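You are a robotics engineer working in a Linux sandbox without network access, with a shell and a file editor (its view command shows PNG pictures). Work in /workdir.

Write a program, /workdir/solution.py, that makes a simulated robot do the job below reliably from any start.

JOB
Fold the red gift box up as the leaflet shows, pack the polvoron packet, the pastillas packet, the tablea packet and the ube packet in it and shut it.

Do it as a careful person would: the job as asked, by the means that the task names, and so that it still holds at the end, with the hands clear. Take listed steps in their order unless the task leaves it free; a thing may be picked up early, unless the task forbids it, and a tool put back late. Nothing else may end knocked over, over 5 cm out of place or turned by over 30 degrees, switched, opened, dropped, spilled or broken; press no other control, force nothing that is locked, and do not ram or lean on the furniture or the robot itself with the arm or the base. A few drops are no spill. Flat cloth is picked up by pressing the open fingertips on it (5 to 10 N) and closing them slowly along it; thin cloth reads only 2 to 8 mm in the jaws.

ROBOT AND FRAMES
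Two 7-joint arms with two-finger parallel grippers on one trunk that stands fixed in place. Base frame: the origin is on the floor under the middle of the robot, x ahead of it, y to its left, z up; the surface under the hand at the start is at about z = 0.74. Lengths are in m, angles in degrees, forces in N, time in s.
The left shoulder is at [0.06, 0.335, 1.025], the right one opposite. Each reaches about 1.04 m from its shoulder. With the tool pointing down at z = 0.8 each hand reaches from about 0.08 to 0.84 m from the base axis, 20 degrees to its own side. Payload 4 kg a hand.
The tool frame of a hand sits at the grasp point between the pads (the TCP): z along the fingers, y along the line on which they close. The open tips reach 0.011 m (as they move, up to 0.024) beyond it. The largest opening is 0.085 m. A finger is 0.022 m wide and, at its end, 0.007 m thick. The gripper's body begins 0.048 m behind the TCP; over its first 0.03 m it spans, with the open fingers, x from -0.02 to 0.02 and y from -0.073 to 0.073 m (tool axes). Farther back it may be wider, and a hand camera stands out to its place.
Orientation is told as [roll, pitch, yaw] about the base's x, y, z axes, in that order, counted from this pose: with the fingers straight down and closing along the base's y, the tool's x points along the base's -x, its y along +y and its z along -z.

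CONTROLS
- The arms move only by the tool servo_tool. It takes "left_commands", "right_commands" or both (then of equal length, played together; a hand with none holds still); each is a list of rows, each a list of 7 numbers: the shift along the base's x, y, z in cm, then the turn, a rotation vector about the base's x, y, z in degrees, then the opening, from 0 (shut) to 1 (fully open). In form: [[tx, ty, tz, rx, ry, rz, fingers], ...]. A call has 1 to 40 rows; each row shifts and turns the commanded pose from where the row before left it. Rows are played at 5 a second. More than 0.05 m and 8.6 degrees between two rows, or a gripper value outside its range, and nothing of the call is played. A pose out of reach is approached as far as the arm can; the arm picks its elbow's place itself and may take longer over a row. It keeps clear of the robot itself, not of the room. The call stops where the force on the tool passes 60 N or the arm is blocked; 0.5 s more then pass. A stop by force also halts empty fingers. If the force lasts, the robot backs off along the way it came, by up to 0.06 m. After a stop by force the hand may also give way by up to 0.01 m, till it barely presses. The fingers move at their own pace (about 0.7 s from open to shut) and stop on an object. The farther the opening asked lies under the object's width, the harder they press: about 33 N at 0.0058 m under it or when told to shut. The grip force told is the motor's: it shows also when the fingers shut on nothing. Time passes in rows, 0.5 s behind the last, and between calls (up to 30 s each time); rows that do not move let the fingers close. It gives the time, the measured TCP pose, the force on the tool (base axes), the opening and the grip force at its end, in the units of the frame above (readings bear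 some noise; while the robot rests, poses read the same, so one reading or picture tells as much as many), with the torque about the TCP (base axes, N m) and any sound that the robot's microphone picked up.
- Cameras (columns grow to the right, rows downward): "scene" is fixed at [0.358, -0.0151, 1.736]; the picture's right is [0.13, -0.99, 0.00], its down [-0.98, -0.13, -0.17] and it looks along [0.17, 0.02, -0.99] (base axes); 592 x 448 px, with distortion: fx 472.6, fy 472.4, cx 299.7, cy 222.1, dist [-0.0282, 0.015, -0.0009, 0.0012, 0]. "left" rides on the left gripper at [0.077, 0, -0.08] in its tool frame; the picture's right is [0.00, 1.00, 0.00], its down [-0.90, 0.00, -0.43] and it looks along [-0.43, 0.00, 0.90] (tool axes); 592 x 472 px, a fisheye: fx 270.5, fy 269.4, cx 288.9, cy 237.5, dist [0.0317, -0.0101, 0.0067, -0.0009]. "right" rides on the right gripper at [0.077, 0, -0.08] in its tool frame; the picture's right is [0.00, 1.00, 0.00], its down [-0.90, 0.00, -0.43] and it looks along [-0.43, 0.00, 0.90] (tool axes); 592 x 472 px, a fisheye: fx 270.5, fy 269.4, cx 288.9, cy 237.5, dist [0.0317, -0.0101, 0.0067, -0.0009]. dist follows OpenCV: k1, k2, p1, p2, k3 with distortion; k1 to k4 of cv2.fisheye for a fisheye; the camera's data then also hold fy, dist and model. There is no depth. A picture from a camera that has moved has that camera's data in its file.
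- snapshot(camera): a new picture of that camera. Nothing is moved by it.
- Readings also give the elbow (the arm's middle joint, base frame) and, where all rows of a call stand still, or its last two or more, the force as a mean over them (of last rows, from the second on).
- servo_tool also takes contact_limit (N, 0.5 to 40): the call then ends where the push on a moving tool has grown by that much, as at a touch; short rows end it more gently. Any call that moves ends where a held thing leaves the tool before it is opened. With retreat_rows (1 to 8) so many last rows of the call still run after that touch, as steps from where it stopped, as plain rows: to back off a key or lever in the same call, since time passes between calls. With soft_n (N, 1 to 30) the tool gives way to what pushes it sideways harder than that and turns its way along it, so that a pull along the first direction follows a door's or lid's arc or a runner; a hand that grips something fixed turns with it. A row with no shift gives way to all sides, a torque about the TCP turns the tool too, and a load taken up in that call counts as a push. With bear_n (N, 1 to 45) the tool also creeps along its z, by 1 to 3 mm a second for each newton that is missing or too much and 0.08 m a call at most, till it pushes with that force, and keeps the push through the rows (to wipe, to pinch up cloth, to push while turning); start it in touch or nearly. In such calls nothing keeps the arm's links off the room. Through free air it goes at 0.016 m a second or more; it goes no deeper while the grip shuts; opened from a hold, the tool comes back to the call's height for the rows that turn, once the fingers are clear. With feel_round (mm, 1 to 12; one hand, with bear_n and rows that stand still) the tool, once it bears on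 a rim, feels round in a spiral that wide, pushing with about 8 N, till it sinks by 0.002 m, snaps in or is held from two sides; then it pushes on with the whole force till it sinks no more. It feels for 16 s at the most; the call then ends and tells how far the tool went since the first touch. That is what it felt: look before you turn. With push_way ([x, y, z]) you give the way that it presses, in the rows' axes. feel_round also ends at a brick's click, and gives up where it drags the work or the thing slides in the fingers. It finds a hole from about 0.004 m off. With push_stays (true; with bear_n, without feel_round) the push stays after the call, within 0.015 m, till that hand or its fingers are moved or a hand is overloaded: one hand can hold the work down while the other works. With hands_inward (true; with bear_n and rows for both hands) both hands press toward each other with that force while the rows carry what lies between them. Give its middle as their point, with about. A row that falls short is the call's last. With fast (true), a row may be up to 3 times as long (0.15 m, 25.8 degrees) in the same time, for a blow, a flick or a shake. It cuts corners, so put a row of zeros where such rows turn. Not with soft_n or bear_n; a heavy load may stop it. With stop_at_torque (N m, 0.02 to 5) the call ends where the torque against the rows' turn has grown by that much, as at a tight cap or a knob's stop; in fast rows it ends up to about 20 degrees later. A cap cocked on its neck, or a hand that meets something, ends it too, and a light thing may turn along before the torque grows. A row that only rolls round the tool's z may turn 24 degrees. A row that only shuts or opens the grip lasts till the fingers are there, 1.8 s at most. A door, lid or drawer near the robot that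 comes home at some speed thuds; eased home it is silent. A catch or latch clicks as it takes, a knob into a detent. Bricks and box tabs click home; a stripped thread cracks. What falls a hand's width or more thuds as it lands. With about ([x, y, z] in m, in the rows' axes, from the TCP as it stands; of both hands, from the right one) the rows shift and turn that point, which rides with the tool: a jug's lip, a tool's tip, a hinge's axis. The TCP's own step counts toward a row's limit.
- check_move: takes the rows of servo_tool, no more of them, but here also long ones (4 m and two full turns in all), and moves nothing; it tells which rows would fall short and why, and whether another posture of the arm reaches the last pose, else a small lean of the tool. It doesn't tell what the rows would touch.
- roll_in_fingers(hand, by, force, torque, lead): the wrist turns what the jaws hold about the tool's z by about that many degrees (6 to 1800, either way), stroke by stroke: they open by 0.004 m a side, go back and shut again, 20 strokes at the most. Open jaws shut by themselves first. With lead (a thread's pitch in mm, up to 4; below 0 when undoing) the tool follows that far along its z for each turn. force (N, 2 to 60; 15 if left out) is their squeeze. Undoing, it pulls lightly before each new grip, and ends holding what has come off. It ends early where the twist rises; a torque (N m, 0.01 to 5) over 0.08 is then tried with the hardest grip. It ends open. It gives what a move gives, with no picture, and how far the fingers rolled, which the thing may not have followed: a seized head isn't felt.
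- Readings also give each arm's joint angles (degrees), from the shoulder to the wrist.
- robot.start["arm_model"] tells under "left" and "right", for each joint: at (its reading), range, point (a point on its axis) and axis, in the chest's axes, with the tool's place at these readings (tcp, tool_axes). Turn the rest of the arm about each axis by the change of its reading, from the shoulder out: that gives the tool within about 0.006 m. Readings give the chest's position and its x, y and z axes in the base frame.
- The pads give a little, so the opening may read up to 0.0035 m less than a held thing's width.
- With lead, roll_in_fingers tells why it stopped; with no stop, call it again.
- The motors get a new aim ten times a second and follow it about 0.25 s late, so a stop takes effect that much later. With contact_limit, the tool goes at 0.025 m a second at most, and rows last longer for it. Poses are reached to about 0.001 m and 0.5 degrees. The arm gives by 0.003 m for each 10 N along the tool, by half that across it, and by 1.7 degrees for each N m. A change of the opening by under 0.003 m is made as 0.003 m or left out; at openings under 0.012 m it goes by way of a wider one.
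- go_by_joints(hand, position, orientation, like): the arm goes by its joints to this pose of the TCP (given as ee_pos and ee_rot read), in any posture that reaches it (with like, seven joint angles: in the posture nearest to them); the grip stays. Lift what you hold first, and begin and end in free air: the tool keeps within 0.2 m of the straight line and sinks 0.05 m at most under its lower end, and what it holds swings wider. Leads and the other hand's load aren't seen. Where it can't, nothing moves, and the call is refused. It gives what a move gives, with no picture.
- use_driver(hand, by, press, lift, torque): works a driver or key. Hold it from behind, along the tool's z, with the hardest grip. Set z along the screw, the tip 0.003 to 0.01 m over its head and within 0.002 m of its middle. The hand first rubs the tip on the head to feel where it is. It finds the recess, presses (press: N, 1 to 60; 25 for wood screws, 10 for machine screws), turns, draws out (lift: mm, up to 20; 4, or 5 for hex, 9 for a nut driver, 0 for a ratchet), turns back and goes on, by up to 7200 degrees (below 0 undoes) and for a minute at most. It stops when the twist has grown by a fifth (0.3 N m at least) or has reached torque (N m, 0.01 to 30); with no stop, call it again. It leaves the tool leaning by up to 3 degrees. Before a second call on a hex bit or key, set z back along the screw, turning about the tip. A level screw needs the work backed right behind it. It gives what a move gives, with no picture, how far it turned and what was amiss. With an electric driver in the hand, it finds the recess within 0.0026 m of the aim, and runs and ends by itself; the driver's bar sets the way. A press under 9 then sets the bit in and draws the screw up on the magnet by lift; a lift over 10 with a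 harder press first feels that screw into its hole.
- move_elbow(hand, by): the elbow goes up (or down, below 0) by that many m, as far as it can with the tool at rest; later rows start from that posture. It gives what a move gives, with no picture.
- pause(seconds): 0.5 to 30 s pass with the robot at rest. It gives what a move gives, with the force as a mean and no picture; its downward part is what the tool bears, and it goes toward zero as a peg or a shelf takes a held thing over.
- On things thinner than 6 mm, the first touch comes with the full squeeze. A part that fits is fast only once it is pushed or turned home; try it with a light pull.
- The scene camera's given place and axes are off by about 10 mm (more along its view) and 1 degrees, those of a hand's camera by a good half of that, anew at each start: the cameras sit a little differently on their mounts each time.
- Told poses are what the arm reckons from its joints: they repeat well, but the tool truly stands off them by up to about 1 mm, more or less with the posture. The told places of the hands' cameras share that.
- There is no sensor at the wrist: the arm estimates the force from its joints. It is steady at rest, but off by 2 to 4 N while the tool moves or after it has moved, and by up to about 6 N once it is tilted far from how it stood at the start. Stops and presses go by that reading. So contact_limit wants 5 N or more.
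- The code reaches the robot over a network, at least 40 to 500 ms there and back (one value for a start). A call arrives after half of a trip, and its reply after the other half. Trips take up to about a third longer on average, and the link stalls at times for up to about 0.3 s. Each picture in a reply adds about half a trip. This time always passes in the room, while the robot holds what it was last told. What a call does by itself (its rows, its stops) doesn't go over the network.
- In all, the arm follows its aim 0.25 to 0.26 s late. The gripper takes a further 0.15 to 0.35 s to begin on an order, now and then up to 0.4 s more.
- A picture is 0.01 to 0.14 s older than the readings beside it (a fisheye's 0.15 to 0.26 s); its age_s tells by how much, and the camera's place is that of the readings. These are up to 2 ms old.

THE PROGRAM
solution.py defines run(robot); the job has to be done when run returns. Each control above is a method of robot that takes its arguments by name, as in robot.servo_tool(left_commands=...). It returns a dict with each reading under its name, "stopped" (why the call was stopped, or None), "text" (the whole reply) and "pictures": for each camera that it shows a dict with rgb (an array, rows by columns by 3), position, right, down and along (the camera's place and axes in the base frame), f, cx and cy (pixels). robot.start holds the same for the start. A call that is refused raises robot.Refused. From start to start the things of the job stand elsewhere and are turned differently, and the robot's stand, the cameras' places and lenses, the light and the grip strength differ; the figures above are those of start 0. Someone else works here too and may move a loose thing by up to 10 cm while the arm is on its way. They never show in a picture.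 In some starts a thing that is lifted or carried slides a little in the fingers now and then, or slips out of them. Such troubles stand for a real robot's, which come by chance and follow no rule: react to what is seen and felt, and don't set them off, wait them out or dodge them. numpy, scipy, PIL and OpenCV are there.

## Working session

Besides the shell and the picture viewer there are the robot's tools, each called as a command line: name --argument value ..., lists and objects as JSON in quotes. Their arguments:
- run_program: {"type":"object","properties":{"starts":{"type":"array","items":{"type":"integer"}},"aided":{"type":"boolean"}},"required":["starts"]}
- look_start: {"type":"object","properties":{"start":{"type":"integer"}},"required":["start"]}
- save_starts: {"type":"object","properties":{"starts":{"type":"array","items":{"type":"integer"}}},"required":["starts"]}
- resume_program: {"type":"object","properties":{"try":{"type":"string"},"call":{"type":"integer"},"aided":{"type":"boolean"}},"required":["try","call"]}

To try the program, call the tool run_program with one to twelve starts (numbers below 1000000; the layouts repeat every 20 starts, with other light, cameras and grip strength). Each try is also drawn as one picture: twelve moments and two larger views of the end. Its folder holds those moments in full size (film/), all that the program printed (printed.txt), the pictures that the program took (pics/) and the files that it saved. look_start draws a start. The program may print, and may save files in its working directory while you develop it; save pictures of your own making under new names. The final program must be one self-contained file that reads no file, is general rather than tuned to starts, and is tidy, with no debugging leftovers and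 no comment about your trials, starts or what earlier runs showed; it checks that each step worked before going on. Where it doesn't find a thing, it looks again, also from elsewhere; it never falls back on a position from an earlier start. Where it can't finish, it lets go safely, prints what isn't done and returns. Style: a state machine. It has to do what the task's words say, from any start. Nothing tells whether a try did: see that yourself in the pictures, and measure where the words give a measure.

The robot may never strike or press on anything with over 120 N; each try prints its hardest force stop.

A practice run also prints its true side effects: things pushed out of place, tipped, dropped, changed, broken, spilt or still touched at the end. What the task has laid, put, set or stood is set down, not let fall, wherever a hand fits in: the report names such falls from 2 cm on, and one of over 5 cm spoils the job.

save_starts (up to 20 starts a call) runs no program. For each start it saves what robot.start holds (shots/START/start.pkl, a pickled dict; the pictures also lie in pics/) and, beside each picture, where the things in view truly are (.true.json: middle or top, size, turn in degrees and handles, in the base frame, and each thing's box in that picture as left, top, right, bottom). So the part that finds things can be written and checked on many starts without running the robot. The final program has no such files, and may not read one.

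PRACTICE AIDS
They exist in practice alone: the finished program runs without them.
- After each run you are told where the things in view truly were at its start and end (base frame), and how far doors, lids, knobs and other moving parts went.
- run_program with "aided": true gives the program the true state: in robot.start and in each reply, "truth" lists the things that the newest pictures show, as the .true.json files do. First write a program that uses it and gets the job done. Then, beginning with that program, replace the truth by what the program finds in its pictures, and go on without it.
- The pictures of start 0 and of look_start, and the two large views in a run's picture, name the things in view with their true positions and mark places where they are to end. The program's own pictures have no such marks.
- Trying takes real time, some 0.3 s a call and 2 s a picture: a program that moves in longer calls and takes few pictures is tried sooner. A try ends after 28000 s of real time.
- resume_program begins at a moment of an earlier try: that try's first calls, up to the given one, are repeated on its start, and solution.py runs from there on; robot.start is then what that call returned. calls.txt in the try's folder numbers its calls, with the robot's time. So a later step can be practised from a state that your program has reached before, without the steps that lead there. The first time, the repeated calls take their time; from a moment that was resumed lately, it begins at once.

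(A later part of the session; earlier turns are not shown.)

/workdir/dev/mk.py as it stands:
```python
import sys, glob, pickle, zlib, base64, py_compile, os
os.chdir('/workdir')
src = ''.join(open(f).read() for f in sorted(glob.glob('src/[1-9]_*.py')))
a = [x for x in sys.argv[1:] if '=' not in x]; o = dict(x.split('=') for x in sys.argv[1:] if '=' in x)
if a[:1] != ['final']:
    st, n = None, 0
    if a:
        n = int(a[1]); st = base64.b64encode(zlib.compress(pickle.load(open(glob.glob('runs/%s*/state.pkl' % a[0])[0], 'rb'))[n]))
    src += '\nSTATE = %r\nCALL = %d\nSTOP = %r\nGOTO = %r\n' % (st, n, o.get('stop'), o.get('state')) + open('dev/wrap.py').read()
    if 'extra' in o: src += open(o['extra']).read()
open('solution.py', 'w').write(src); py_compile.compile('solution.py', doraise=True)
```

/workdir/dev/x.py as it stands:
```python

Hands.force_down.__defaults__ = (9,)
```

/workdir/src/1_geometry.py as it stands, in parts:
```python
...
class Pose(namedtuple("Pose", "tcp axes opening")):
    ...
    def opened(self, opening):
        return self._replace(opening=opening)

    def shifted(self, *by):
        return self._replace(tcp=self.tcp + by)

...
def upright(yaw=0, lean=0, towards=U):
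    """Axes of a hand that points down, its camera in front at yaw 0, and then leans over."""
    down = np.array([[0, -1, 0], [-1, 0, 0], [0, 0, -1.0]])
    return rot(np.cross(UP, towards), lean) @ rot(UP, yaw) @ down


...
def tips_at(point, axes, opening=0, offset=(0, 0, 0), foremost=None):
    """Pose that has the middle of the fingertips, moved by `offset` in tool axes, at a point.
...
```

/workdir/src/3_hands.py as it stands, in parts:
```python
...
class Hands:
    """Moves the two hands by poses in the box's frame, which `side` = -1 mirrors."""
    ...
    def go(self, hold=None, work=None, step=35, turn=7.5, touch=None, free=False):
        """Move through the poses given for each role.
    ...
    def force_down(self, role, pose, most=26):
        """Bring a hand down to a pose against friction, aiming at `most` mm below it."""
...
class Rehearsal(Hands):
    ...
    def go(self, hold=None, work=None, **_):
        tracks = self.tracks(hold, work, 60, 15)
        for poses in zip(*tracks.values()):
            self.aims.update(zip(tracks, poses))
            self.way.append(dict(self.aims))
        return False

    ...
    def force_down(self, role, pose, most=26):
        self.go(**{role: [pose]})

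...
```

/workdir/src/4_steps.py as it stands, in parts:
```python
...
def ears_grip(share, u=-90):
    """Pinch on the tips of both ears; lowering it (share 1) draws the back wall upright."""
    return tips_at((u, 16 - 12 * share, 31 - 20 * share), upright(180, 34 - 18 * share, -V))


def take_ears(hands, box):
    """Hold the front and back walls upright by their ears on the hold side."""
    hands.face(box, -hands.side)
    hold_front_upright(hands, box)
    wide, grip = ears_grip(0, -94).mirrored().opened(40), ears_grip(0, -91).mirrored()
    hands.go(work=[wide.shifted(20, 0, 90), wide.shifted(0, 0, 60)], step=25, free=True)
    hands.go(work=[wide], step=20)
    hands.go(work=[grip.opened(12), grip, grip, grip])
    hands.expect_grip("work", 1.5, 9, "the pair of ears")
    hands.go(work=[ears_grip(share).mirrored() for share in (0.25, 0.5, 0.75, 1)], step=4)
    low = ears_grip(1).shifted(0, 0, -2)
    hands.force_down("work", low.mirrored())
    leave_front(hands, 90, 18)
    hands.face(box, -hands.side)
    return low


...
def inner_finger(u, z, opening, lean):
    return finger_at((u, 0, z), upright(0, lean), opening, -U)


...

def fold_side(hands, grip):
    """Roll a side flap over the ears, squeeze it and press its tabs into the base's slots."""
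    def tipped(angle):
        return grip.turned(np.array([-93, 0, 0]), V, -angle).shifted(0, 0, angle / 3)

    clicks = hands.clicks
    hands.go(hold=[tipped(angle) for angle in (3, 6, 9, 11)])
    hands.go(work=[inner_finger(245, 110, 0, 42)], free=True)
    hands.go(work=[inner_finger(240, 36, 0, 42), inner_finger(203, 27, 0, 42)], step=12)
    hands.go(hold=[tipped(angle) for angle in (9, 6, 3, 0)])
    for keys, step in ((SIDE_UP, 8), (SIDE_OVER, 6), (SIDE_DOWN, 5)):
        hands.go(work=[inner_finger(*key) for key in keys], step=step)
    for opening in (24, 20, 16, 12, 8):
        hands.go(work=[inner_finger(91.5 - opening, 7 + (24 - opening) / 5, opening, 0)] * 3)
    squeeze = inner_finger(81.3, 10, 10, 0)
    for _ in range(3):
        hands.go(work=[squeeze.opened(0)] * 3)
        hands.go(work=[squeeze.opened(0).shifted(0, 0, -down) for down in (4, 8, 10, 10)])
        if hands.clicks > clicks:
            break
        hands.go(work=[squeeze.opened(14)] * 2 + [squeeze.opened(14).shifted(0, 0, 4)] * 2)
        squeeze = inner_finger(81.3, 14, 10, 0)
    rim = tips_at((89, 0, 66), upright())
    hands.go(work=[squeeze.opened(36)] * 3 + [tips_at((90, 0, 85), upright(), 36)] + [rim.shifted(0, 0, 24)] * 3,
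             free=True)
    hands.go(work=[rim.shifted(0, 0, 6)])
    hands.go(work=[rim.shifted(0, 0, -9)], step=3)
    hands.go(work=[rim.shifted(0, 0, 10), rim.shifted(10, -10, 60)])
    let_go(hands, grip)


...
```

```bash
cd /workdir && cut -c1-150 runs/047_start2/log.txt | grep -v 'left the tool' | head -90
```

```text
== 148 sides (486 -35 0.8)  F 65 B 61 Lid -17 LFE 85 LBE 84 RFE 87 RBE 80
149 check every row is in reach
150 check every row is in reach
151 take_front:686  R(-40 -92 102) F(2 1 1) w50 j139,-26,-15,85 box(0 -1 0) F 64 LBE 81 LFE 83 RBE 79 RFE 84 
152 take_front:687  R(-39 -81 46) F(1 2 -0) w50 j140,-19,-29,82 box(0 -1 0) B 61 
153 take_front:688  R(-39 -81 46) F(0 1 0) w3 j140,-19,-29,82 box(1 0 0)  
154 hold_front_upright:771  R(-40 -59 51) F(-2 1 3) w3 j115,-20,22,86 box(-1 0 0) F 90 
155 take_ears:792  L(94 2 111) F(1 1 2) w40 j119,-100,-26,58 box(0 0 0) B 65 
156 take_ears:793  L(93 2 51) F(1 1 2) w40 j121,-77,-24,33 box(0 0 0)  
157 take_ears:794  L(91 3 51) F(2 2 3) w3 j121,-78,-24,34 box(0 0 0) LBE 90 LFE 90 
158 take_ears:796  L(88 1 45) F(5 4 20) w3 j108,-125,-30,91 box(0 0 0) B 76 LBE 92 LFE 92 
159 force_down:589  L(88 0 43) F(4 2 19) w3 j108,-125,-29,91 box(0 0 0) B 79 
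160 force_down:589  L(87 -1 39) F(6 -2 30) w4 j108,-125,-28,90 box(-1 -1 -1) B 83 F 91 LBE 94 LFE 94 
161 force_down:594  L(88 -1 39) F(5 0 15) w3 j108,-125,-28,91 box(-1 -1 -1) LBE 92 LFE 92 
162 leave_front:694  R(-59 -60 136) F(2 1 -3) w50 j112,-18,36,83 box(-1 -1 -1)  
163 fold_side:837  L(-95 -1 39) F(-2 3 5) w3 j116,-119,-11,87 box(-0 -1 -1) tilt11 LW 11 
164 fold_side:838  R(263 -0 126) F(-2 1 -2) w0 j100,20,53,174 box(-0 -2 -1) tilt11  
165 fold_side:839  R(222 0 43) F(-1 1 -2) w0 j104,40,46,160 box(-0 -2 -1) tilt11  
166 fold_side:840  L(-88 -2 38) F(-3 2 13) w3 j108,-126,-28,92 box(2 -2 -1) tilt1 LW 1 RI 8 RR 10 RW 13 
167 fold_side:842  R(136 0 103) F(0 0 -2) w75 j106,40,44,135 box(2 -2 0) RBE 90 RFE 90 RI 5 RR 6 RW 90 
168 fold_side:842  R(82 1 75) F(-1 2 4) w56 j101,45,49,119 box(2 -1 0) RI 34 RR 69 
169 fold_side:842  R(81 0 32) F(2 2 4) w30 j98,50,51,113 box(2 -1 0) RI 92 
170 fold_side:844  R(85 0 30) F(2 1 1) w22 j99,50,51,113 box(2 -1 0) RI 99 
171 fold_side:844  R(85 -0 32) F(2 0 -2) w20 j99,50,51,113 box(2 -2 -1) RI 102 
172 fold_side:844  R(88 0 33) F(2 1 -1) w15 j99,50,51,113 box(1 -1 0) tilt1 RI 107 RR 68 
173 fold_side:844  R(89 0 33) F(2 1 -3) w12 j99,50,50,114 box(1 -1 0) tilt1 RI 110 
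174 fold_side:844  R(91 0 34) F(-0 2 -3) w9 j99,50,51,114 box(1 -1 0) tilt1 RI 112 
175 fold_side:847  R(90 0 34) F(1 1 -3) w9 j99,50,51,114 box(1 -1 0) tilt1  
176 fold_side:848  R(91 1 30) F(6 -2 12) w9 j99,50,50,114 box(1 -1 0)  
177 fold_side:851  R(89 0 38) F(-2 1 -1) w14 j99,49,51,114 box(1 -1 0) RR 63 
178 fold_side:847  R(91 1 38) F(2 -0 -0) w9 j99,49,51,114 box(1 -1 0) RI 117 
179 fold_side:848  R(91 1 38) F(5 -3 18) w9 j99,49,51,114 box(1 -1 0)  
180 fold_side:851  R(89 0 42) F(-2 2 -3) w14 j99,49,52,114 box(1 -1 0) RI 114 RR 61 
181 fold_side:847  R(91 1 39) F(4 -0 2) w9 j99,49,51,114 box(1 -1 0) RI 118 
182 fold_side:848  R(91 0 39) F(5 -4 20) w9 j99,50,51,114 box(1 -1 0)  
183 fold_side:851  R(89 0 43) F(-3 -1 -1) w14 j99,49,52,115 box(2 -1 0) RI 114 
184 fold_side:854  R(88 0 115) F(-1 1 0) w0 j95,42,60,119 box(2 -1 0) RBE 83 RFE 88 RI 70 RR 38 RW 51 
185 fold_side:856  R(89 -1 96) F(-0 0 -0) w0 j97,44,58,118 box(2 -1 0) RI 75 RR 40 
186 fold_side:857  R(86 -0 91) F(-2 -4 18) w0 j97,44,57,118 box(2 -1 0) RBE 88 RI 79 
187 fold_side:858  R(100 -10 150) F(-0 0 -1) w0 j96,39,63,122 box(2 -1 0) B 85 RI 70 RR 38 
188 let_go:818  L(-109 -18 122) F(-2 2 1) w40 j109,-135,-39,102 box(2 -1 0) LBE 81 LFE 83 RBE 79 RFE 84 
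189 unwind:562  L(-109 -19 310) F(-2 3 1) w40 j90,-153,-66,123 box(2 -1 1) B 74 F 66 Lid -17 
190 unwind:565  L(-226 -20 310) F(-1 2 2) w40 j94,-8,65,81 box(2 -1 1)  
191 go_to:1083  L(-207 -1 178) F(0 2 1) w85 j106,-6,42,90 R(207 1 178) F(-1 1 -2) w85 j103,-4,50,95 box(2 -1 1)  
fit wrong 0.077
== 193 sides (491 -41 2.5) err(6.1 -3.8 1.5) F 58/66 B 76/74 Lid -22/-17 T 23/-0 LFE 55/83 LBE 83/81 LI 7/1 RFE 53/84 RBE 90/79 RW 52/50 RR 90/38 RI 9
194 check every row is in reach
195 check every row is in reach
196 take_front:686  R(-39 -100 99) F(1 2 -0) w50 j145,-32,-33,94 box(4 -6 -2)  
197 take_front:687  R(-39 -85 43) F(2 1 0) w50 j144,-24,-45,91 box(4 -6 -2)  
198 take_front:688  R(-40 -85 43) F(1 1 0) w3 j144,-24,-45,91 box(5 -2 -1) tilt1 F 58 
199 hold_front_upright:771  R(-39 -59 51) F(1 0 -1) w3 j114,-29,25,96 box(6 0 0) tilt1 B 69 F 89 RFE 86 
200 take_ears:792  L(93 2 111) F(0 3 1) w40 j118,-101,-28,58 box(6 0 0) tilt1  
201 take_ears:793  L(94 2 51) F(1 1 2) w40 j119,-83,-26,37 box(6 0 0) tilt1  
202 take_ears:794  L(93 4 50) F(4 2 2) w3 j119,-84,-26,38 box(4 0 -1) tilt1 LBE 92 LFE 92 
203 take_ears:796  L(91 3 45) F(5 5 19) w3 j106,-125,-32,89 box(4 -1 -1) tilt1 B 79 LFE 94 
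204 force_down:589  L(91 2 44) F(7 3 21) w4 j106,-125,-32,89 box(4 -1 -1) tilt1 F 90 LBE 94 
205 force_down:589  L(91 0 37) F(7 -2 26) w4 j107,-126,-30,90 box(4 -1 -1) tilt1 B 88 RBE 85 RFE 88 RW 49 
206 force_down:594  L(92 0 36) F(5 2 9) w3 j107,-125,-30,90 box(4 -1 -1) tilt1  
207 leave_front:694  R(-60 -60 136) F(2 0 -1) w50 j111,-24,39,91 box(-0 -1 0) LBE 90 LFE 90 
208 fold_side:837  L(-96 -2 36) F(-1 2 4) w3 j114,-119,-13,85 box(-1 -2 -1) tilt11 LW 10 
209 fold_side:838  R(264 -1 125) F(-2 1 -2) w0 j96,20,56,175 box(-1 -3 -1) tilt10  
210 fold_side:839  R(222 0 43) F(-2 1 -2) w0 j100,40,50,162 box(-1 -3 -1) tilt10  
211 fold_side:840  L(-90 -2 36) F(-3 2 10) w3 j106,-125,-31,89 box(0 -2 0) LW 1 
212 fold_side:842  R(136 -1 103) F(1 1 -2) w75 j104,42,48,137 box(0 -2 0)  
213 fold_side:842  R(89 2 82) F(11 -1 17) w57 j98,46,53,122 box(-5 -1 0) RBE 89 RI 42 RR 75 RW 51 
214 fold_side:842  R(95 5 62) F(4 -2 10) w35 j96,50,58,116 box(-16 3 0) LBE 93 LFE 93 RBE 82 RFE 83 RI -26 RR 146 RW 26 pas(-276 31 10 y-84 t0) stops 
== SETBACK stopped in row 11 (right hand): the force on the tool passed its limit at 60 N (the readings are from after the stop); the commanded pose i
215 let_go:1129  R(88 4 178) F(-1 -0 -1) w60 j89,40,71,124 box(-10 2 0) LBE 91 LFE 91 RI 7 stops so far: 1, the hardest at 60 N
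216 let_go:1129  L(-99 -19 152) F(-2 3 0) w28 j104,-137,-46,101 box(-10 3 1) LBE 81 LFE 83 RBE 79 RR 82 RW 36 stops so far: 1, the hardest at 60 N
217 unwind:562  L(-98 -24 309) F(-2 2 1) w28 j87,-151,-69,117 box(-10 3 4) B 74 F 66 stops so far: 1, the hardest at 60 N
218 unwind:565  L(-225 -20 309) F(-1 2 3) w28 j93,-8,65,80 box(-10 3 4)  stops so far: 1, the hardest at 60 N
219 go_to:1083  L(-207 -0 179) F(-1 2 3) w85 j105,-7,42,90 R(207 1 177) F(-2 1 -2) w84 j101,-3,51,95 box(-10 3 4)  stops so far: 1, the hardest at 60 
fit wrong 0.055
== 221 sides (494 -31 3.6) err(-0.2 -0.1 -0.4) F 68/66 B 73/74 Lid -18/-17 T 14/-0 LFE 60/83 LBE 84/81 RFE 54/83 RBE 90/79 RW 34/36 RR 90/82 RI -0/7
222 check every row is in reach
223 check every row is in reach
224 take_front:686  R(-39 -89 102) F(1 0 1) w50 j134,-3,-6,68 box(0 0 0)  stops so far: 1, the hardest at 60 N
225 take_front:687  R(-39 -77 48) F(1 1 -0) w50 j135,4,-18,64 box(0 0 0)  stops so far: 1, the hardest at 60 N
226 take_front:688  R(-40 -77 48) F(1 2 0) w3 j135,4,-18,64 box(0 0 0)  stops so far: 1, the hardest at 60 N
227 hold_front_upright:771  R(-39 -59 52) F(1 1 0) w3 j112,6,24,64 box(0 0 0) B 70 F 89 stops so far: 1, the hardest at 60 N
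228 take_ears:792  L(94 3 111) F(1 2 2) w40 j118,-101,-30,58 box(0 0 0)  stops so far: 1, the hardest at 60 N
229 take_ears:793  L(94 2 51) F(-0 2 3) w40 j120,-81,-28,35 box(0 0 0)  stops so far: 1, the hardest at 60 N
230 take_ears:794  L(91 2 51) F(2 2 1) w3 j120,-82,-28,36 box(0 0 0) LBE 89 LFE 89 stops so far: 1, the hardest at 60 N
231 take_ears:796  L(89 2 46) F(3 3 20) w3 j108,-123,-31,87 box(0 0 0) B 79 LBE 91 LFE 91 RFE 85 stops so far: 1, the hardest at 60 N
232 force_down:589  L(89 0 44) F(3 0 20) w3 j108,-124,-31,88 box(0 0 0) B 81 stops so far: 1, the hardest at 60 N
233 force_down:589  L(88 -1 40) F(4 -3 30) w3 j108,-123,-30,87 box(-1 -1 -1) B 85 F 91 LBE 92 LFE 92 RFE 87 stops so far: 1, the hardest at 60 N
234 force_down:594  L(89 -1 40) F(1 -1 16) w3 j108,-123,-30,88 box(-1 -1 -1) LBE 91 LFE 91 stops so far: 1, the hardest at 60 N
235 leave_front:694  R(-59 -59 137) F(1 2 -0) w50 j108,3,37,66 box(-1 -1 -1)  stops so far: 1, the hardest at 60 N
236 fold_side:837  L(-97 -1 39) F(-1 2 10) w3 j116,-116,-12,81 box(-1 -1 -1) tilt11 LW 11 stops so far: 1, the hardest at 60 N
```

```bash
cd /workdir && python3 - <<'E'
s=open('src/4_steps.py').read()
old=s[s.index('    squeeze = inner_finger(81.3, 10, 10, 0)'):s.index('    rim = tips_at((89, 0, 66), upright())')]
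new='''    squeeze = inner_finger(81.3, 10, 10, 0)
    hands.go(work=[squeeze.opened(0)] * 3)
    if hands.clicks == clicks:
        hands.go(work=[squeeze.opened(13)] * 3 + [palm_on_rim(8, 13)], step=5, turn=5)
        for down in (0, 4, 8, 12):
            hands.go(work=[palm_on_rim(-down, 13)] * 2, step=4)
        hands.go(work=[palm_on_rim(-12, 0)] * 4)
        hands.go(work=[palm_on_rim(-12, 13)] * 3 + [palm_on_rim(8, 13), squeeze.opened(13)], step=5, turn=5)
'''
s=s.replace(old,new).replace('''def fold_side(hands, grip):''','''def palm_on_rim(above, opening):
    """Astride the side wall and leaning so far that the palm's edge comes down on its rim."""
    return tips_at((90, 15, 17 + above), upright(0, 33, -V), opening)


def fold_side(hands, grip):''')
open('src/4_steps.py','w').write(s)
open('dev/x.py','w').write('''
Hands.force_down.__defaults__ = (4,)
MAX_TRIES = 1
''')
E
python3 dev/mk.py 045_start2 148 stop=pack extra=dev/x.py
```

```text
(no output)
```

resume_program --try "045_start2" --call 148 --aided true

```text
start 2: the program ran to its end; ended at 390 s after 47 calls; force stops 0; side effects: none; picture: runs/048_start2/film.png
truly, at the start (base frame, m): red gift box middle [0.382, -0.087, 0.741], turned -74.0 degrees; polvoron packet middle [0.343, 0.259, 0.751], turned -89.0 degrees; red gift box inside top [0.386, -0.086, 0.743], turned -74.0 degrees; pastillas packet middle [0.509, 0.231, 0.75], turned -82.0 degrees; tablea packet middle [0.372, -0.383, 0.752], turned -97.0 degrees; ube packet middle [0.46, -0.382, 0.749], turned -99.0 degrees; red gift box right inner wall middle [0.434, -0.274, 0.741], turned to 0.0 degrees (shut 90.0, open 0.0); red gift box right wall top middle [0.425, -0.241, 0.741], turned to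 0.0 degrees (shut 90.0, open 0.0); red gift box left back ear middle [0.436, 0.049, 0.741], turned to 0.0 degrees (shut 90.0, open 0.0); red gift box right outer wall middle [0.415, -0.207, 0.741], turned to -0.0 degrees (shut 90.0, open 0.0); red gift box left lid wing middle [0.527, 0.063, 0.741], turned to 0.0 degrees (shut 90.0, open 0.0); red gift box right back ear middle [0.499, -0.175, 0.741], turned to 0.0 degrees (shut 90.0, open 0.0); red gift box left wall top middle [0.339, 0.067, 0.741], turned to 0.0 degrees (shut 90.0, open 0.0); red gift box left inner wall middle [0.33, 0.1, 0.741], turned to 0.0 degrees (shut 90.0, open 0.0); red gift box left outer wall middle [0.348, 0.034, 0.741], turned to -0.0 degrees (shut 90.0, open 0.0); red gift box right front ear middle [0.327, -0.223, 0.741], turned to -0.0 degrees (shut 90.0, open 0.0)
truly, at the end (base frame, m): red gift box middle [0.487, -0.036, 0.741], turned -89.0 degrees; polvoron packet middle [0.343, 0.259, 0.751], turned -89.0 degrees; red gift box inside top [0.491, -0.036, 0.743], turned -89.0 degrees; pastillas packet middle [0.509, 0.231, 0.75], turned -82.0 degrees; tablea packet middle [0.372, -0.383, 0.752], turned -97.0 degrees; ube packet middle [0.46, -0.382, 0.749], turned -99.0 degrees; red gift box left lid wing middle [0.593, 0.071, 0.851], turned to -0.9 degrees (shut 90.0, open 0.0); red gift box right lid wing middle [0.597, -0.139, 0.851], turned to -1.0 degrees (shut 90.0, open 0.0); red gift box right wall top middle [0.49, -0.169, 0.794], turned to 32.8 degrees (shut 90.0, open 0.0); red gift box right inner wall middle [0.489, -0.141, 0.81], turned to 71.7 degrees (shut 90.0, open 0.0); red gift box left inner wall middle [0.483, 0.158, 0.744], turned to 1.0 degrees (shut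 90.0, open 0.0); red gift box right outer wall middle [0.489, -0.149, 0.766], turned to 51.4 degrees (shut 90.0, open 0.0); red gift box right front ear middle [0.442, -0.13, 0.78], turned to 84.0 degrees (shut 90.0, open 0.0); red gift box right back ear middle [0.531, -0.13, 0.778], turned to 78.9 degrees (shut 90.0, open 0.0); red gift box left back ear middle [0.527, 0.059, 0.778], turned to 81.0 degrees (shut 90.0, open 0.0); red gift box left wall top middle [0.483, 0.124, 0.742], turned to 1.0 degrees (shut 90.0, open 0.0)
truly, parts that move: red gift box right inner wall turns from 90 (shut) to 0 (open) degrees: 0 at the start, 0 to 121.8 on the way, 71.7 at the end; red gift box right wall top turns from 90 (shut) to 0 (open) degrees: 0 at the start, 0 to 67 on the way, 32.8 at the end; red gift box left back ear turns from 90 (shut) to 0 (open) degrees: 0 at the start, 0 to 92.4 on the way, 81 at the end; red gift box right outer wall turns from 90 (shut) to 0 (open) degrees: -0 at the start, -0 to 90.4 on the way, 51.4 at the end; red gift box left lid wing turns from 90 (shut) to 0 (open) degrees: 0 at the start, -0.9 to 0 on the way, -0.9 at the end; red gift box right back ear turns from 90 (shut) to 0 (open) degrees: 0 at the start, 0 to 96.5 on the way, 78.9 at the end; red gift box left wall top turns from 90 (shut) to 0 (open) degrees: 0 at the start, 0 to 1.1 on the way, 1 at the end; red gift box left inner wall turns from 90 (shut) to 0 (open) degrees: 0 at the start, 0 to 1.1 on the way, 1 at the end
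Not finished: could not lock the right side; stopped at the step 'sides'.
```

```bash
cd /workdir && cut -c1-150 runs/048_start2/log.txt | grep -v 'left the tool' | sed -n '10,90p'
```

```text
157 take_ears:794  L(92 2 51) F(1 1 0) w3 j121,-79,-24,34 box(0 0 0) LBE 89 LFE 89 
158 take_ears:796  L(89 1 46) F(2 1 19) w3 j108,-126,-29,92 box(0 0 0) B 73 LBE 91 LFE 91 
159 force_down:589  L(89 0 44) F(3 2 21) w3 j108,-126,-29,92 box(0 0 0) B 76 
160 force_down:589  L(88 -0 42) F(5 -1 26) w3 j108,-126,-29,91 box(0 0 0) B 78 
161 force_down:594  L(89 -0 42) F(3 1 18) w3 j108,-125,-29,92 box(0 0 0)  
162 leave_front:694  R(-59 -59 136) F(2 1 -2) w50 j112,-18,37,82 box(0 0 0)  
163 fold_side:842  L(-97 -0 42) F(-3 3 11) w3 j116,-120,-11,88 box(-2 0 0) tilt10 F 91 LW 10 
164 fold_side:843  R(263 1 125) F(0 2 -1) w0 j100,19,53,175 box(-2 -1 0) tilt10  
165 fold_side:844  R(222 -1 43) F(-1 0 -2) w0 j104,42,47,158 box(-2 -1 0) tilt10  
166 fold_side:845  L(-90 -0 42) F(-4 1 17) w3 j108,-126,-29,92 box(-0 -1 0) LW 1 RI 8 RR 9 RW 14 
167 fold_side:847  R(136 -0 103) F(-0 1 -1) w76 j106,42,46,133 box(-0 -1 0) RBE 90 RFE 90 RI 4 RR 5 RW 90 
168 fold_side:847  R(82 -0 75) F(-1 -0 4) w56 j101,47,50,118 box(-0 -1 0) RBE 96 RI 37 RR 67 
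169 fold_side:847  R(79 1 37) F(-0 1 9) w30 j98,51,52,112 box(-0 -1 0) RBE 92 RI 108 RR 50 
170 fold_side:849  R(81 1 34) F(-1 0 7) w26 j98,51,52,112 box(-0 -1 0) RBE 90 RI 112 RR 52 
171 fold_side:849  R(84 1 34) F(-2 2 2) w21 j99,52,52,112 box(-0 -1 0) RI 114 RR 53 
173 fold_side:849  R(87 1 34) F(-1 1 -1) w17 j99,52,52,112 box(1 0 0) LFE 90 
174 fold_side:849  R(88 0 34) F(1 2 -0) w13 j99,52,52,112 box(1 -1 0) RR 54 
175 fold_side:849  R(91 0 35) F(-1 1 -1) w10 j99,52,52,112 box(1 0 0) LBE 89 RR 57 
176 fold_side:851  R(90 0 34) F(1 2 -1) w9 j99,51,52,112 box(-0 -1 0)  
177 fold_side:853  R(89 2 45) F(1 0 -3) w14 j128,115,43,37 box(2 5 3) tilt2 LFE 88 RR 54 
178 fold_side:855  R(89 2 39) F(1 2 3) w14 j128,116,44,36 box(2 5 3)  
179 fold_side:855  R(89 2 35) F(1 0 5) w14 j128,117,44,35 box(2 4 3)  
180 fold_side:855  R(89 2 35) F(2 -1 13) w14 j128,117,44,36 box(2 4 3)  
181 fold_side:855  R(89 2 35) F(3 -2 21) w14 j128,117,44,36 box(2 4 3) RI 119 RR 56 
182 fold_side:856  R(91 2 34) F(4 -1 22) w10 j128,116,44,37 box(2 4 2) RI 121 RR 58 
183 fold_side:857  R(89 0 35) F(-2 2 1) w13 j99,52,52,113 box(1 -1 -1) LFE 90 RR 56 
184 fold_side:859  R(88 0 115) F(-0 0 -0) w0 j96,44,61,118 box(1 1 0) RBE 80 RFE 88 RI 72 RR 33 RW 52 
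185 fold_side:861  R(89 0 95) F(-0 0 -1) w0 j97,46,59,117 box(1 1 0) RI 79 RR 36 
186 fold_side:862  R(85 0 92) F(-3 -3 22) w0 j97,46,58,116 box(1 1 0) RBE 87 RI 83 RR 34 RW 54 
187 fold_side:863  R(100 -9 150) F(-0 1 -2) w0 j96,41,64,120 box(1 1 0) B 82 RI 72 
188 let_go:818  L(-110 -16 130) F(-1 1 2) w40 j108,-136,-40,103 box(1 1 0) LBE 81 LFE 83 RBE 79 RFE 84 RW 51 
189 unwind:562  L(-110 -18 318) F(-2 3 3) w40 j89,-154,-67,124 box(1 1 1) B 74 F 66 Lid -17 
190 unwind:565  L(-226 -20 310) F(0 3 2) w40 j94,-8,65,80 box(1 1 1)  
191 go_to:1088  L(-207 -1 178) F(-1 4 2) w85 j106,-6,42,90 R(208 1 178) F(-0 0 -2) w85 j103,-1,50,92 box(1 1 1)  
fit wrong 0.076
== 193 sides (493 -40 3.0) err(5.6 -4.2 2.0) F 59/66 B 77/74 Lid -23/-17 T 23/-0 LFE 54/83 LBE 83/81 LI 12/1 RFE 49/84 RBE 90/79 RW 54/51 RR 90/33 RI 
194 let_go:1134  R(253 0 282) F(-2 1 -2) w85 j92,-4,68,91 box(1 1 1)  
195 let_go:1134  L(-252 -1 282) F(-3 4 2) w85 j96,-10,61,89 box(1 1 1)  
== 195 end (493 -40 3.0) err(5.6 -4.2 2.0) F 59/66 B 77/74 Lid -23/-17 T 23/-0 LFE 54/83 LBE 83/81 LI 12/1 RFE 49/84 RBE 90/79 RW 54/51 RR 90/33 RI 90
mount [-4.2   2.15 -4.83  0.94  0.44 -0.17  2.93 -1.87 -3.19 -0.24 -0.26  0.31] z 739.8
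```

```bash
cd /workdir && python3 - <<'E'
s=open('src/4_steps.py').read()
a=s.index('def palm_on_rim'); b=s.index('def fold_side(hands, grip):')
s=s[:a]+s[b:]
old=s[s.index('    for opening in (24, 20, 16, 12, 8):'):s.index('    rim = tips_at((89, 0, 66), upright())')]
new='''    for opening, z in ((24, 8), (20, 9), (16, 9), (12, 8), (8, 7)):
        hands.go(work=[inner_finger(91.5 - opening, z, opening, 0)] * 3)
    squeeze = inner_finger(81.3, 7, 10, 0)
    hands.go(work=[squeeze.opened(0)] * 3)
'''
s=s.replace(old,new).replace('''    clicks = hands.clicks
''','')
s=s.replace("return tips_at((u, 16 - 12 * share, 31 - 20 * share), upright(180, 34 - 18 * share, -V))","return tips_at((u, 17 - 13 * share, 33 - 22 * share), upright(180, 40 - 25 * share, -V))")
s=s.replace("low = ears_grip(1).shifted(0, 0, -2)","low = ears_grip(1).shifted(0, 0, -4.5)")
open('src/4_steps.py','w').write(s)
E
sed -n '/^def ears_grip/,/^WALL_GRIP/p;/^def fold_side/,/^def tuck_grip/p' src/4_steps.py; python3 dev/mk.py
```

```text
def ears_grip(share, u=-90):
    """Pinch on the tips of both ears; lowering it (share 1) draws the back wall upright."""
    return tips_at((u, 17 - 13 * share, 33 - 22 * share), upright(180, 40 - 25 * share, -V))


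def take_ears(hands, box):
    """Hold the front and back walls upright by their ears on the hold side."""
    hands.face(box, -hands.side)
    hold_front_upright(hands, box)
    wide, grip = ears_grip(0, -94).mirrored().opened(40), ears_grip(0, -91).mirrored()
    hands.go(work=[wide.shifted(20, 0, 90), wide.shifted(0, 0, 60)], step=25, free=True)
    hands.go(work=[wide], step=20)
    hands.go(work=[grip.opened(12), grip, grip, grip])
    hands.expect_grip("work", 1.5, 9, "the pair of ears")
    hands.go(work=[ears_grip(share).mirrored() for share in (0.25, 0.5, 0.75, 1)], step=4)
    low = ears_grip(1).shifted(0, 0, -4.5)
    hands.force_down("work", low.mirrored())
    leave_front(hands, 90, 18)
    hands.face(box, -hands.side)
    return low


WALL_GRIP = tips_at((-89.8, -12, 40), upright(0, 8, -V), 10).opened(0)
def fold_side(hands, grip):
    """Roll a side flap over the ears, squeeze it and press its tabs into the base's slots."""
    def tipped(angle):
        return grip.turned(np.array([-93, 0, 0]), V, -angle).shifted(0, 0, angle / 3)

    hands.go(hold=[tipped(angle) for angle in (3, 6, 9, 11)])
    hands.go(work=[inner_finger(245, 110, 0, 42)], free=True)
    hands.go(work=[inner_finger(240, 36, 0, 42), inner_finger(203, 27, 0, 42)], step=12)
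    hands.go(hold=[tipped(angle) for angle in (9, 6, 3, 0)])
    for keys, step in ((SIDE_UP, 8), (SIDE_OVER, 6), (SIDE_DOWN, 5)):
        hands.go(work=[inner_finger(*key) for key in keys], step=step)
    for opening, z in ((24, 8), (20, 9), (16, 9), (12, 8), (8, 7)):
        hands.go(work=[inner_finger(91.5 - opening, z, opening, 0)] * 3)
    squeeze = inner_finger(81.3, 7, 10, 0)
    hands.go(work=[squeeze.opened(0)] * 3)
    rim = tips_at((89, 0, 66), upright())
    hands.go(work=[squeeze.opened(36)] * 3 + [tips_at((90, 0, 85), upright(), 36)] + [rim.shifted(0, 0, 24)] * 3,
             free=True)
    hands.go(work=[rim.shifted(0, 0, 6)])
    hands.go(work=[rim.shifted(0, 0, -9)], step=3)
    hands.go(work=[rim.shifted(0, 0, 10), rim.shifted(10, -10, 60)])
    let_go(hands, grip)


def tuck_grip(box, angle):
```

run_program --starts '[0,2,3]' --aided true

```text
start 0: the program ran to its end; ended at 714 s after 336 calls; force stops 0; side effects: none; picture: runs/049_start0/film.png
truly, at the start (base frame, m): red gift box middle [0.475, -0.033, 0.741], turned -65.0 degrees; polvoron packet middle [0.429, 0.309, 0.751], turned -70.0 degrees; red gift box inside top [0.478, -0.031, 0.743], turned -65.0 degrees; pastillas packet middle [0.553, 0.264, 0.75], turned -67.0 degrees; tablea packet middle [0.425, -0.326, 0.752], turned -103.0 degrees; ube packet middle [0.588, -0.296, 0.749], turned -91.0 degrees; red gift box left back ear middle [0.505, 0.11, 0.741], turned to 0.0 degrees (shut 90.0, open 0.0); red gift box left lid wing middle [0.592, 0.14, 0.741], turned to 0.0 degrees (shut 90.0, open 0.0); red gift box left wall top middle [0.406, 0.112, 0.741], turned to 0.0 degrees (shut 90.0, open 0.0); red gift box left outer wall middle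 [0.421, 0.08, 0.741], turned to -0.0 degrees (shut 90.0, open 0.0); red gift box right front ear middle [0.444, -0.176, 0.741], turned to -0.0 degrees (shut 90.0, open 0.0); red gift box right inner wall middle [0.558, -0.208, 0.741], turned to 0.0 degrees (shut 90.0, open 0.0); red gift box left inner wall middle [0.391, 0.143, 0.741], turned to 0.0 degrees (shut 90.0, open 0.0); red gift box right wall top middle [0.543, -0.177, 0.741], turned to 0.0 degrees (shut 90.0, open 0.0); red gift box back wall middle [0.557, 0.006, 0.741], turned to -0.0 degrees (shut 90.0, open 0.0); red gift box right outer wall middle [0.528, -0.146, 0.741], turned to -0.0 degrees (shut 90.0, open 0.0)
truly, at the end (base frame, m): red gift box left wall top middle [0.487, 0.085, 0.805], turned to 89.3 degrees (shut 90.0, open 0.0); red gift box right wall top middle [0.485, -0.096, 0.805], turned to 88.2 degrees (shut 90.0, open 0.0); red gift box left outer wall middle [0.487, 0.088, 0.773], turned to 89.6 degrees (shut 90.0, open 0.0); red gift box right outer wall middle [0.485, -0.099, 0.773], turned to 89.6 degrees (shut 90.0, open 0.0); red gift box left lid wing middle [0.487, 0.076, 0.779], turned to 92.1 degrees (shut 90.0, open 0.0); red gift box left inner wall middle [0.487, 0.081, 0.774], turned to 90.1 degrees (shut 90.0, open 0.0); red gift box right lid wing middle [0.486, -0.087, 0.779], turned to 90.4 degrees (shut 90.0, open 0.0); red gift box right inner wall middle [0.485, -0.092, 0.774], turned to 91.1 degrees (shut 90.0, open 0.0); red gift box lid middle [0.486, -0.005, 0.802], turned to 91.5 degrees (shut 90.0, open 0.0); red gift box tuck flap middle [0.429, -0.005, 0.772], turned to 88.1 degrees (shut 90.0, open 0.0); red gift box front wall middle [0.426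, -0.005, 0.773], turned to 89.5 degrees (shut 90.0, open 0.0); red gift box back wall middle [0.544, -0.006, 0.773], turned to 90.8 degrees (shut 90.0, open 0.0); box leaflet middle [0.87, -0.045, 0.873], turned -97.0 degrees
truly, parts that move: red gift box left back ear turns from 90 (shut) to 0 (open) degrees: 0 at the start, -11.7 to 157.7 on the way, 89.5 at the end; red gift box left lid wing turns from 90 (shut) to 0 (open) degrees: 0 at the start, -1.6 to 172 on the way, 92.1 at the end; red gift box left wall top turns from 90 (shut) to 0 (open) degrees: 0 at the start, 0 to 98.3 on the way, 89.3 at the end; red gift box left outer wall turns from 90 (shut) to 0 (open) degrees: -0 at the start, -0 to 90.4 on the way, 89.6 at the end; red gift box right front ear turns from 90 (shut) to 0 (open) degrees: -0 at the start, -0 to 163.8 on the way, 89.5 at the end; red gift box right inner wall turns from 90 (shut) to 0 (open) degrees: 0 at the start, -0.1 to 99 on the way, 91.1 at the end; red gift box left inner wall turns from 90 (shut) to 0 (open) degrees: 0 at the start, 0 to 110.4 on the way, 90.1 at the end; red gift box right wall top turns from 90 (shut) to 0 (open) degrees: 0 at the start, -0.1 to 98.8 on the way, 88.2 at the end
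The box is folded, packed and shut.

start 2: the program ran to its end; ended at 183 s after 109 calls; force stops 1, the hardest at 60 N; side effects: none; picture: runs/049_start2/film.png
truly, at the start (base frame, m): red gift box middle [0.382, -0.087, 0.741], turned -74.0 degrees; polvoron packet middle [0.343, 0.259, 0.751], turned -89.0 degrees; red gift box inside top [0.386, -0.086, 0.743], turned -74.0 degrees; pastillas packet middle [0.509, 0.231, 0.75], turned -82.0 degrees; tablea packet middle [0.372, -0.383, 0.752], turned -97.0 degrees; ube packet middle [0.46, -0.382, 0.749], turned -99.0 degrees; red gift box right inner wall middle [0.434, -0.274, 0.741], turned to 0.0 degrees (shut 90.0, open 0.0); red gift box right wall top middle [0.425, -0.241, 0.741], turned to 0.0 degrees (shut 90.0, open 0.0); red gift box left back ear middle [0.436, 0.049, 0.741], turned to 0.0 degrees (shut 90.0, open 0.0); red gift box right outer wall middle [0.415, -0.207, 0.741], turned to -0.0 degrees (shut 90.0, open 0.0); red gift box left lid wing middle [0.527, 0.063, 0.741], turned to 0.0 degrees (shut 90.0, open 0.0); red gift box right back ear middle [0.499, -0.175, 0.741], turned to 0.0 degrees (shut 90.0, open 0.0); red gift box left wall top middle [0.339, 0.067, 0.741], turned to 0.0 degrees (shut 90.0, open 0.0); red gift box left inner wall middle [0.33, 0.1, 0.741], turned to 0.0 degrees (shut 90.0, open 0.0); red gift box left outer wall middle [0.348, 0.034, 0.741], turned to -0.0 degrees (shut 90.0, open 0.0); red gift box right front ear middle [0.327, -0.223, 0.741], turned to -0.0 degrees (shut 90.0, open 0.0)
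truly, at the end (base frame, m): red gift box middle [0.382, -0.087, 0.741], turned -75.0 degrees; polvoron packet middle [0.343, 0.259, 0.751], turned -89.0 degrees; red gift box inside top [0.386, -0.086, 0.743], turned -75.0 degrees; pastillas packet middle [0.509, 0.231, 0.75], turned -82.0 degrees; tablea packet middle [0.372, -0.383, 0.752], turned -97.0 degrees; ube packet middle [0.46, -0.382, 0.749], turned -99.0 degrees; red gift box left inner wall middle [0.332, 0.1, 0.743], turned to -0.0 degrees (shut 90.0, open 0.0); red gift box right inner wall middle [0.432, -0.275, 0.742], turned to -0.0 degrees (shut 90.0, open 0.0); red gift box left wall top middle [0.34, 0.067, 0.742], turned to -0.0 degrees (shut 90.0, open 0.0); red gift box right wall top middle [0.423, -0.242, 0.742], turned to -0.0 degrees (shut 90.0, open 0.0); red gift box right front ear middle [0.327, -0.222, 0.748], turned to 0.1 degrees (shut 90.0, open 0.0); red gift box left back ear middle [0.438, 0.048, 0.742], turned to 0.0 degrees (shut 90.0, open 0.0); red gift box right outer wall middle [0.414, -0.208, 0.742], turned to 0.1 degrees (shut 90.0, open 0.0); red gift box left outer wall middle [0.35, 0.034, 0.742], turned to 0.7 degrees (shut 90.0, open 0.0); red gift box left lid wing middle [0.529, 0.061, 0.742], turned to -0.0 degrees (shut 90.0, open 0.0); red gift box left front ear middle [0.266, 0.002, 0.748], turned to 0.1 degrees (shut 90.0, open 0.0)
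truly, parts that move: red gift box right inner wall turns from 90 (shut) to 0 (open) degrees: 0 at the start, 0 to 0 on the way, -0 at the end; red gift box right wall top turns from 90 (shut) to 0 (open) degrees: 0 at the start, 0 to 0 on the way, -0 at the end; red gift box left back ear turns from 90 (shut) to 0 (open) degrees: 0 at the start, 0 to 0 on the way, 0 at the end; red gift box right outer wall turns from 90 (shut) to 0 (open) degrees: -0 at the start, -0 to 0.1 on the way, 0.1 at the end; red gift box left lid wing turns from 90 (shut) to 0 (open) degrees: 0 at the start, 0 to 0 on the way, -0 at the end; red gift box right back ear turns from 90 (shut) to 0 (open) degrees: 0 at the start, 0 to 0.1 on the way, 0.1 at the end; red gift box left wall top turns from 90 (shut) to 0 (open) degrees: 0 at the start, 0 to 0 on the way, -0 at the end; red gift box left inner wall turns from 90 (shut) to 0 (open) degrees: 0 at the start, 0 to 0 on the way, -0 at the end
front: stopped in row 13 (right hand): the force on the tool passed its limit at 60 N (the readings are from after the stop); the commanded pose is now the measured one
Not finished: could not fold the front wall; stopped at the step 'front'.

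start 3: the program ran to its end; ended at 775 s after 337 calls; force stops 0; side effects: none; picture: runs/049_start3/film.png
truly, at the start (base frame, m): red gift box middle [0.386, -0.012, 0.741], turned -121.0 degrees; polvoron packet middle [0.41, 0.255, 0.751], turned -90.0 degrees; red gift box inside top [0.39, -0.014, 0.743], turned -121.0 degrees; pastillas packet middle [0.546, 0.291, 0.75], turned -97.0 degrees; tablea packet middle [0.408, -0.313, 0.752], turned -86.0 degrees; ube packet middle [0.559, -0.287, 0.749], turned -85.0 degrees; red gift box right lid wing middle [0.487, -0.194, 0.741], turned to 0.0 degrees (shut 90.0, open 0.0); red gift box right back ear middle [0.403, -0.157, 0.741], turned to 0.0 degrees (shut 90.0, open 0.0); red gift box lid middle [0.54, -0.104, 0.741], turned to -0.0 degrees (shut 90.0, open 0.0); red gift box tuck flap middle [0.614, -0.147, 0.741], turned to -0.0 degrees (shut 90.0, open 0.0); red gift box left wall top middle [0.468, 0.126, 0.741], turned to 0.0 degrees (shut 90.0, open 0.0); red gift box left outer wall middle [0.45, 0.096, 0.741], turned to -0.0 degrees (shut 90.0, open 0.0); red gift box left inner wall middle [0.486, 0.155, 0.741], turned to 0.0 degrees (shut 90.0, open 0.0); red gift box left front ear middle [0.369, 0.134, 0.741], turned to -0.0 degrees (shut 90.0, open 0.0); red gift box back wall middle [0.464, -0.058, 0.741], turned to -0.0 degrees (shut 90.0, open 0.0); red gift box right wall top middle [0.304, -0.149, 0.741], turned to 0.0 degrees (shut 90.0, open 0.0)
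truly, at the end (base frame, m): red gift box middle [0.589, -0.19, 0.741], turned -85.0 degrees; polvoron packet middle [0.61, -0.147, 0.754], turned -84.0 degrees; tablea packet middle [0.564, -0.161, 0.755], turned 6.0 degrees; ube packet middle [0.569, -0.216, 0.752], turned 4.0 degrees; red gift box right lid wing middle [0.595, -0.271, 0.823], turned to 91.2 degrees (shut 90.0, open 0.0); red gift box tuck flap middle [0.531, -0.195, 0.876], turned to 37.7 degrees (shut 90.0, open 0.0); red gift box right wall top middle [0.597, -0.28, 0.805], turned to 84.3 degrees (shut 90.0, open 0.0); red gift box lid middle [0.604, -0.189, 0.84], turned to 51.6 degrees (shut 90.0, open 0.0); red gift box right outer wall middle [0.597, -0.283, 0.773], turned to 89.6 degrees (shut 90.0, open 0.0); red gift box front wall middle [0.531, -0.195, 0.773], turned to 90.5 degrees (shut 90.0, open 0.0); red gift box left lid wing middle [0.582, -0.109, 0.823], turned to 92.1 degrees (shut 90.0, open 0.0); red gift box back wall middle [0.648, -0.185, 0.773], turned to 89.8 degrees (shut 90.0, open 0.0); red gift box left wall top middle [0.582, -0.1, 0.804], turned to 92.0 degrees (shut 90.0, open 0.0); red gift box left outer wall middle [0.582, -0.097, 0.773], turned to 89.6 degrees (shut 90.0, open 0.0); box leaflet middle [0.831, -0.017, 0.873], turned -86.0 degrees
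truly, parts that move: red gift box right lid wing turns from 90 (shut) to 0 (open) degrees: 0 at the start, -5.7 to 172 on the way, 91.2 at the end; red gift box right back ear turns from 90 (shut) to 0 (open) degrees: 0 at the start, -32.7 to 155.1 on the way, 89.5 at the end; red gift box lid turns from 90 (shut) to 0 (open) degrees: -0 at the start, -42.9 to 86.4 on the way, 51.6 at the end; red gift box tuck flap turns from 90 (shut) to 0 (open) degrees: -0 at the start, -2.3 to 80 on the way, 37.7 at the end; red gift box left wall top turns from 90 (shut) to 0 (open) degrees: 0 at the start, 0 to 98.6 on the way, 92 at the end; red gift box left outer wall turns from 90 (shut) to 0 (open) degrees: -0 at the start, -0 to 90.4 on the way, 89.6 at the end; red gift box left inner wall turns from 90 (shut) to 0 (open) degrees: 0 at the start, 0 to 104.8 on the way, 87.4 at the end; red gift box left front ear turns from 90 (shut) to 0 (open) degrees: -0 at the start, -0.1 to 163.8 on the way, 89.5 at the end
shut: the front wall is not in the fingers
shut: the front wall is not in the fingers
shut: the front wall is not in the fingers
Not finished: could not shut the lid; stopped at the step 'shut'.
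```

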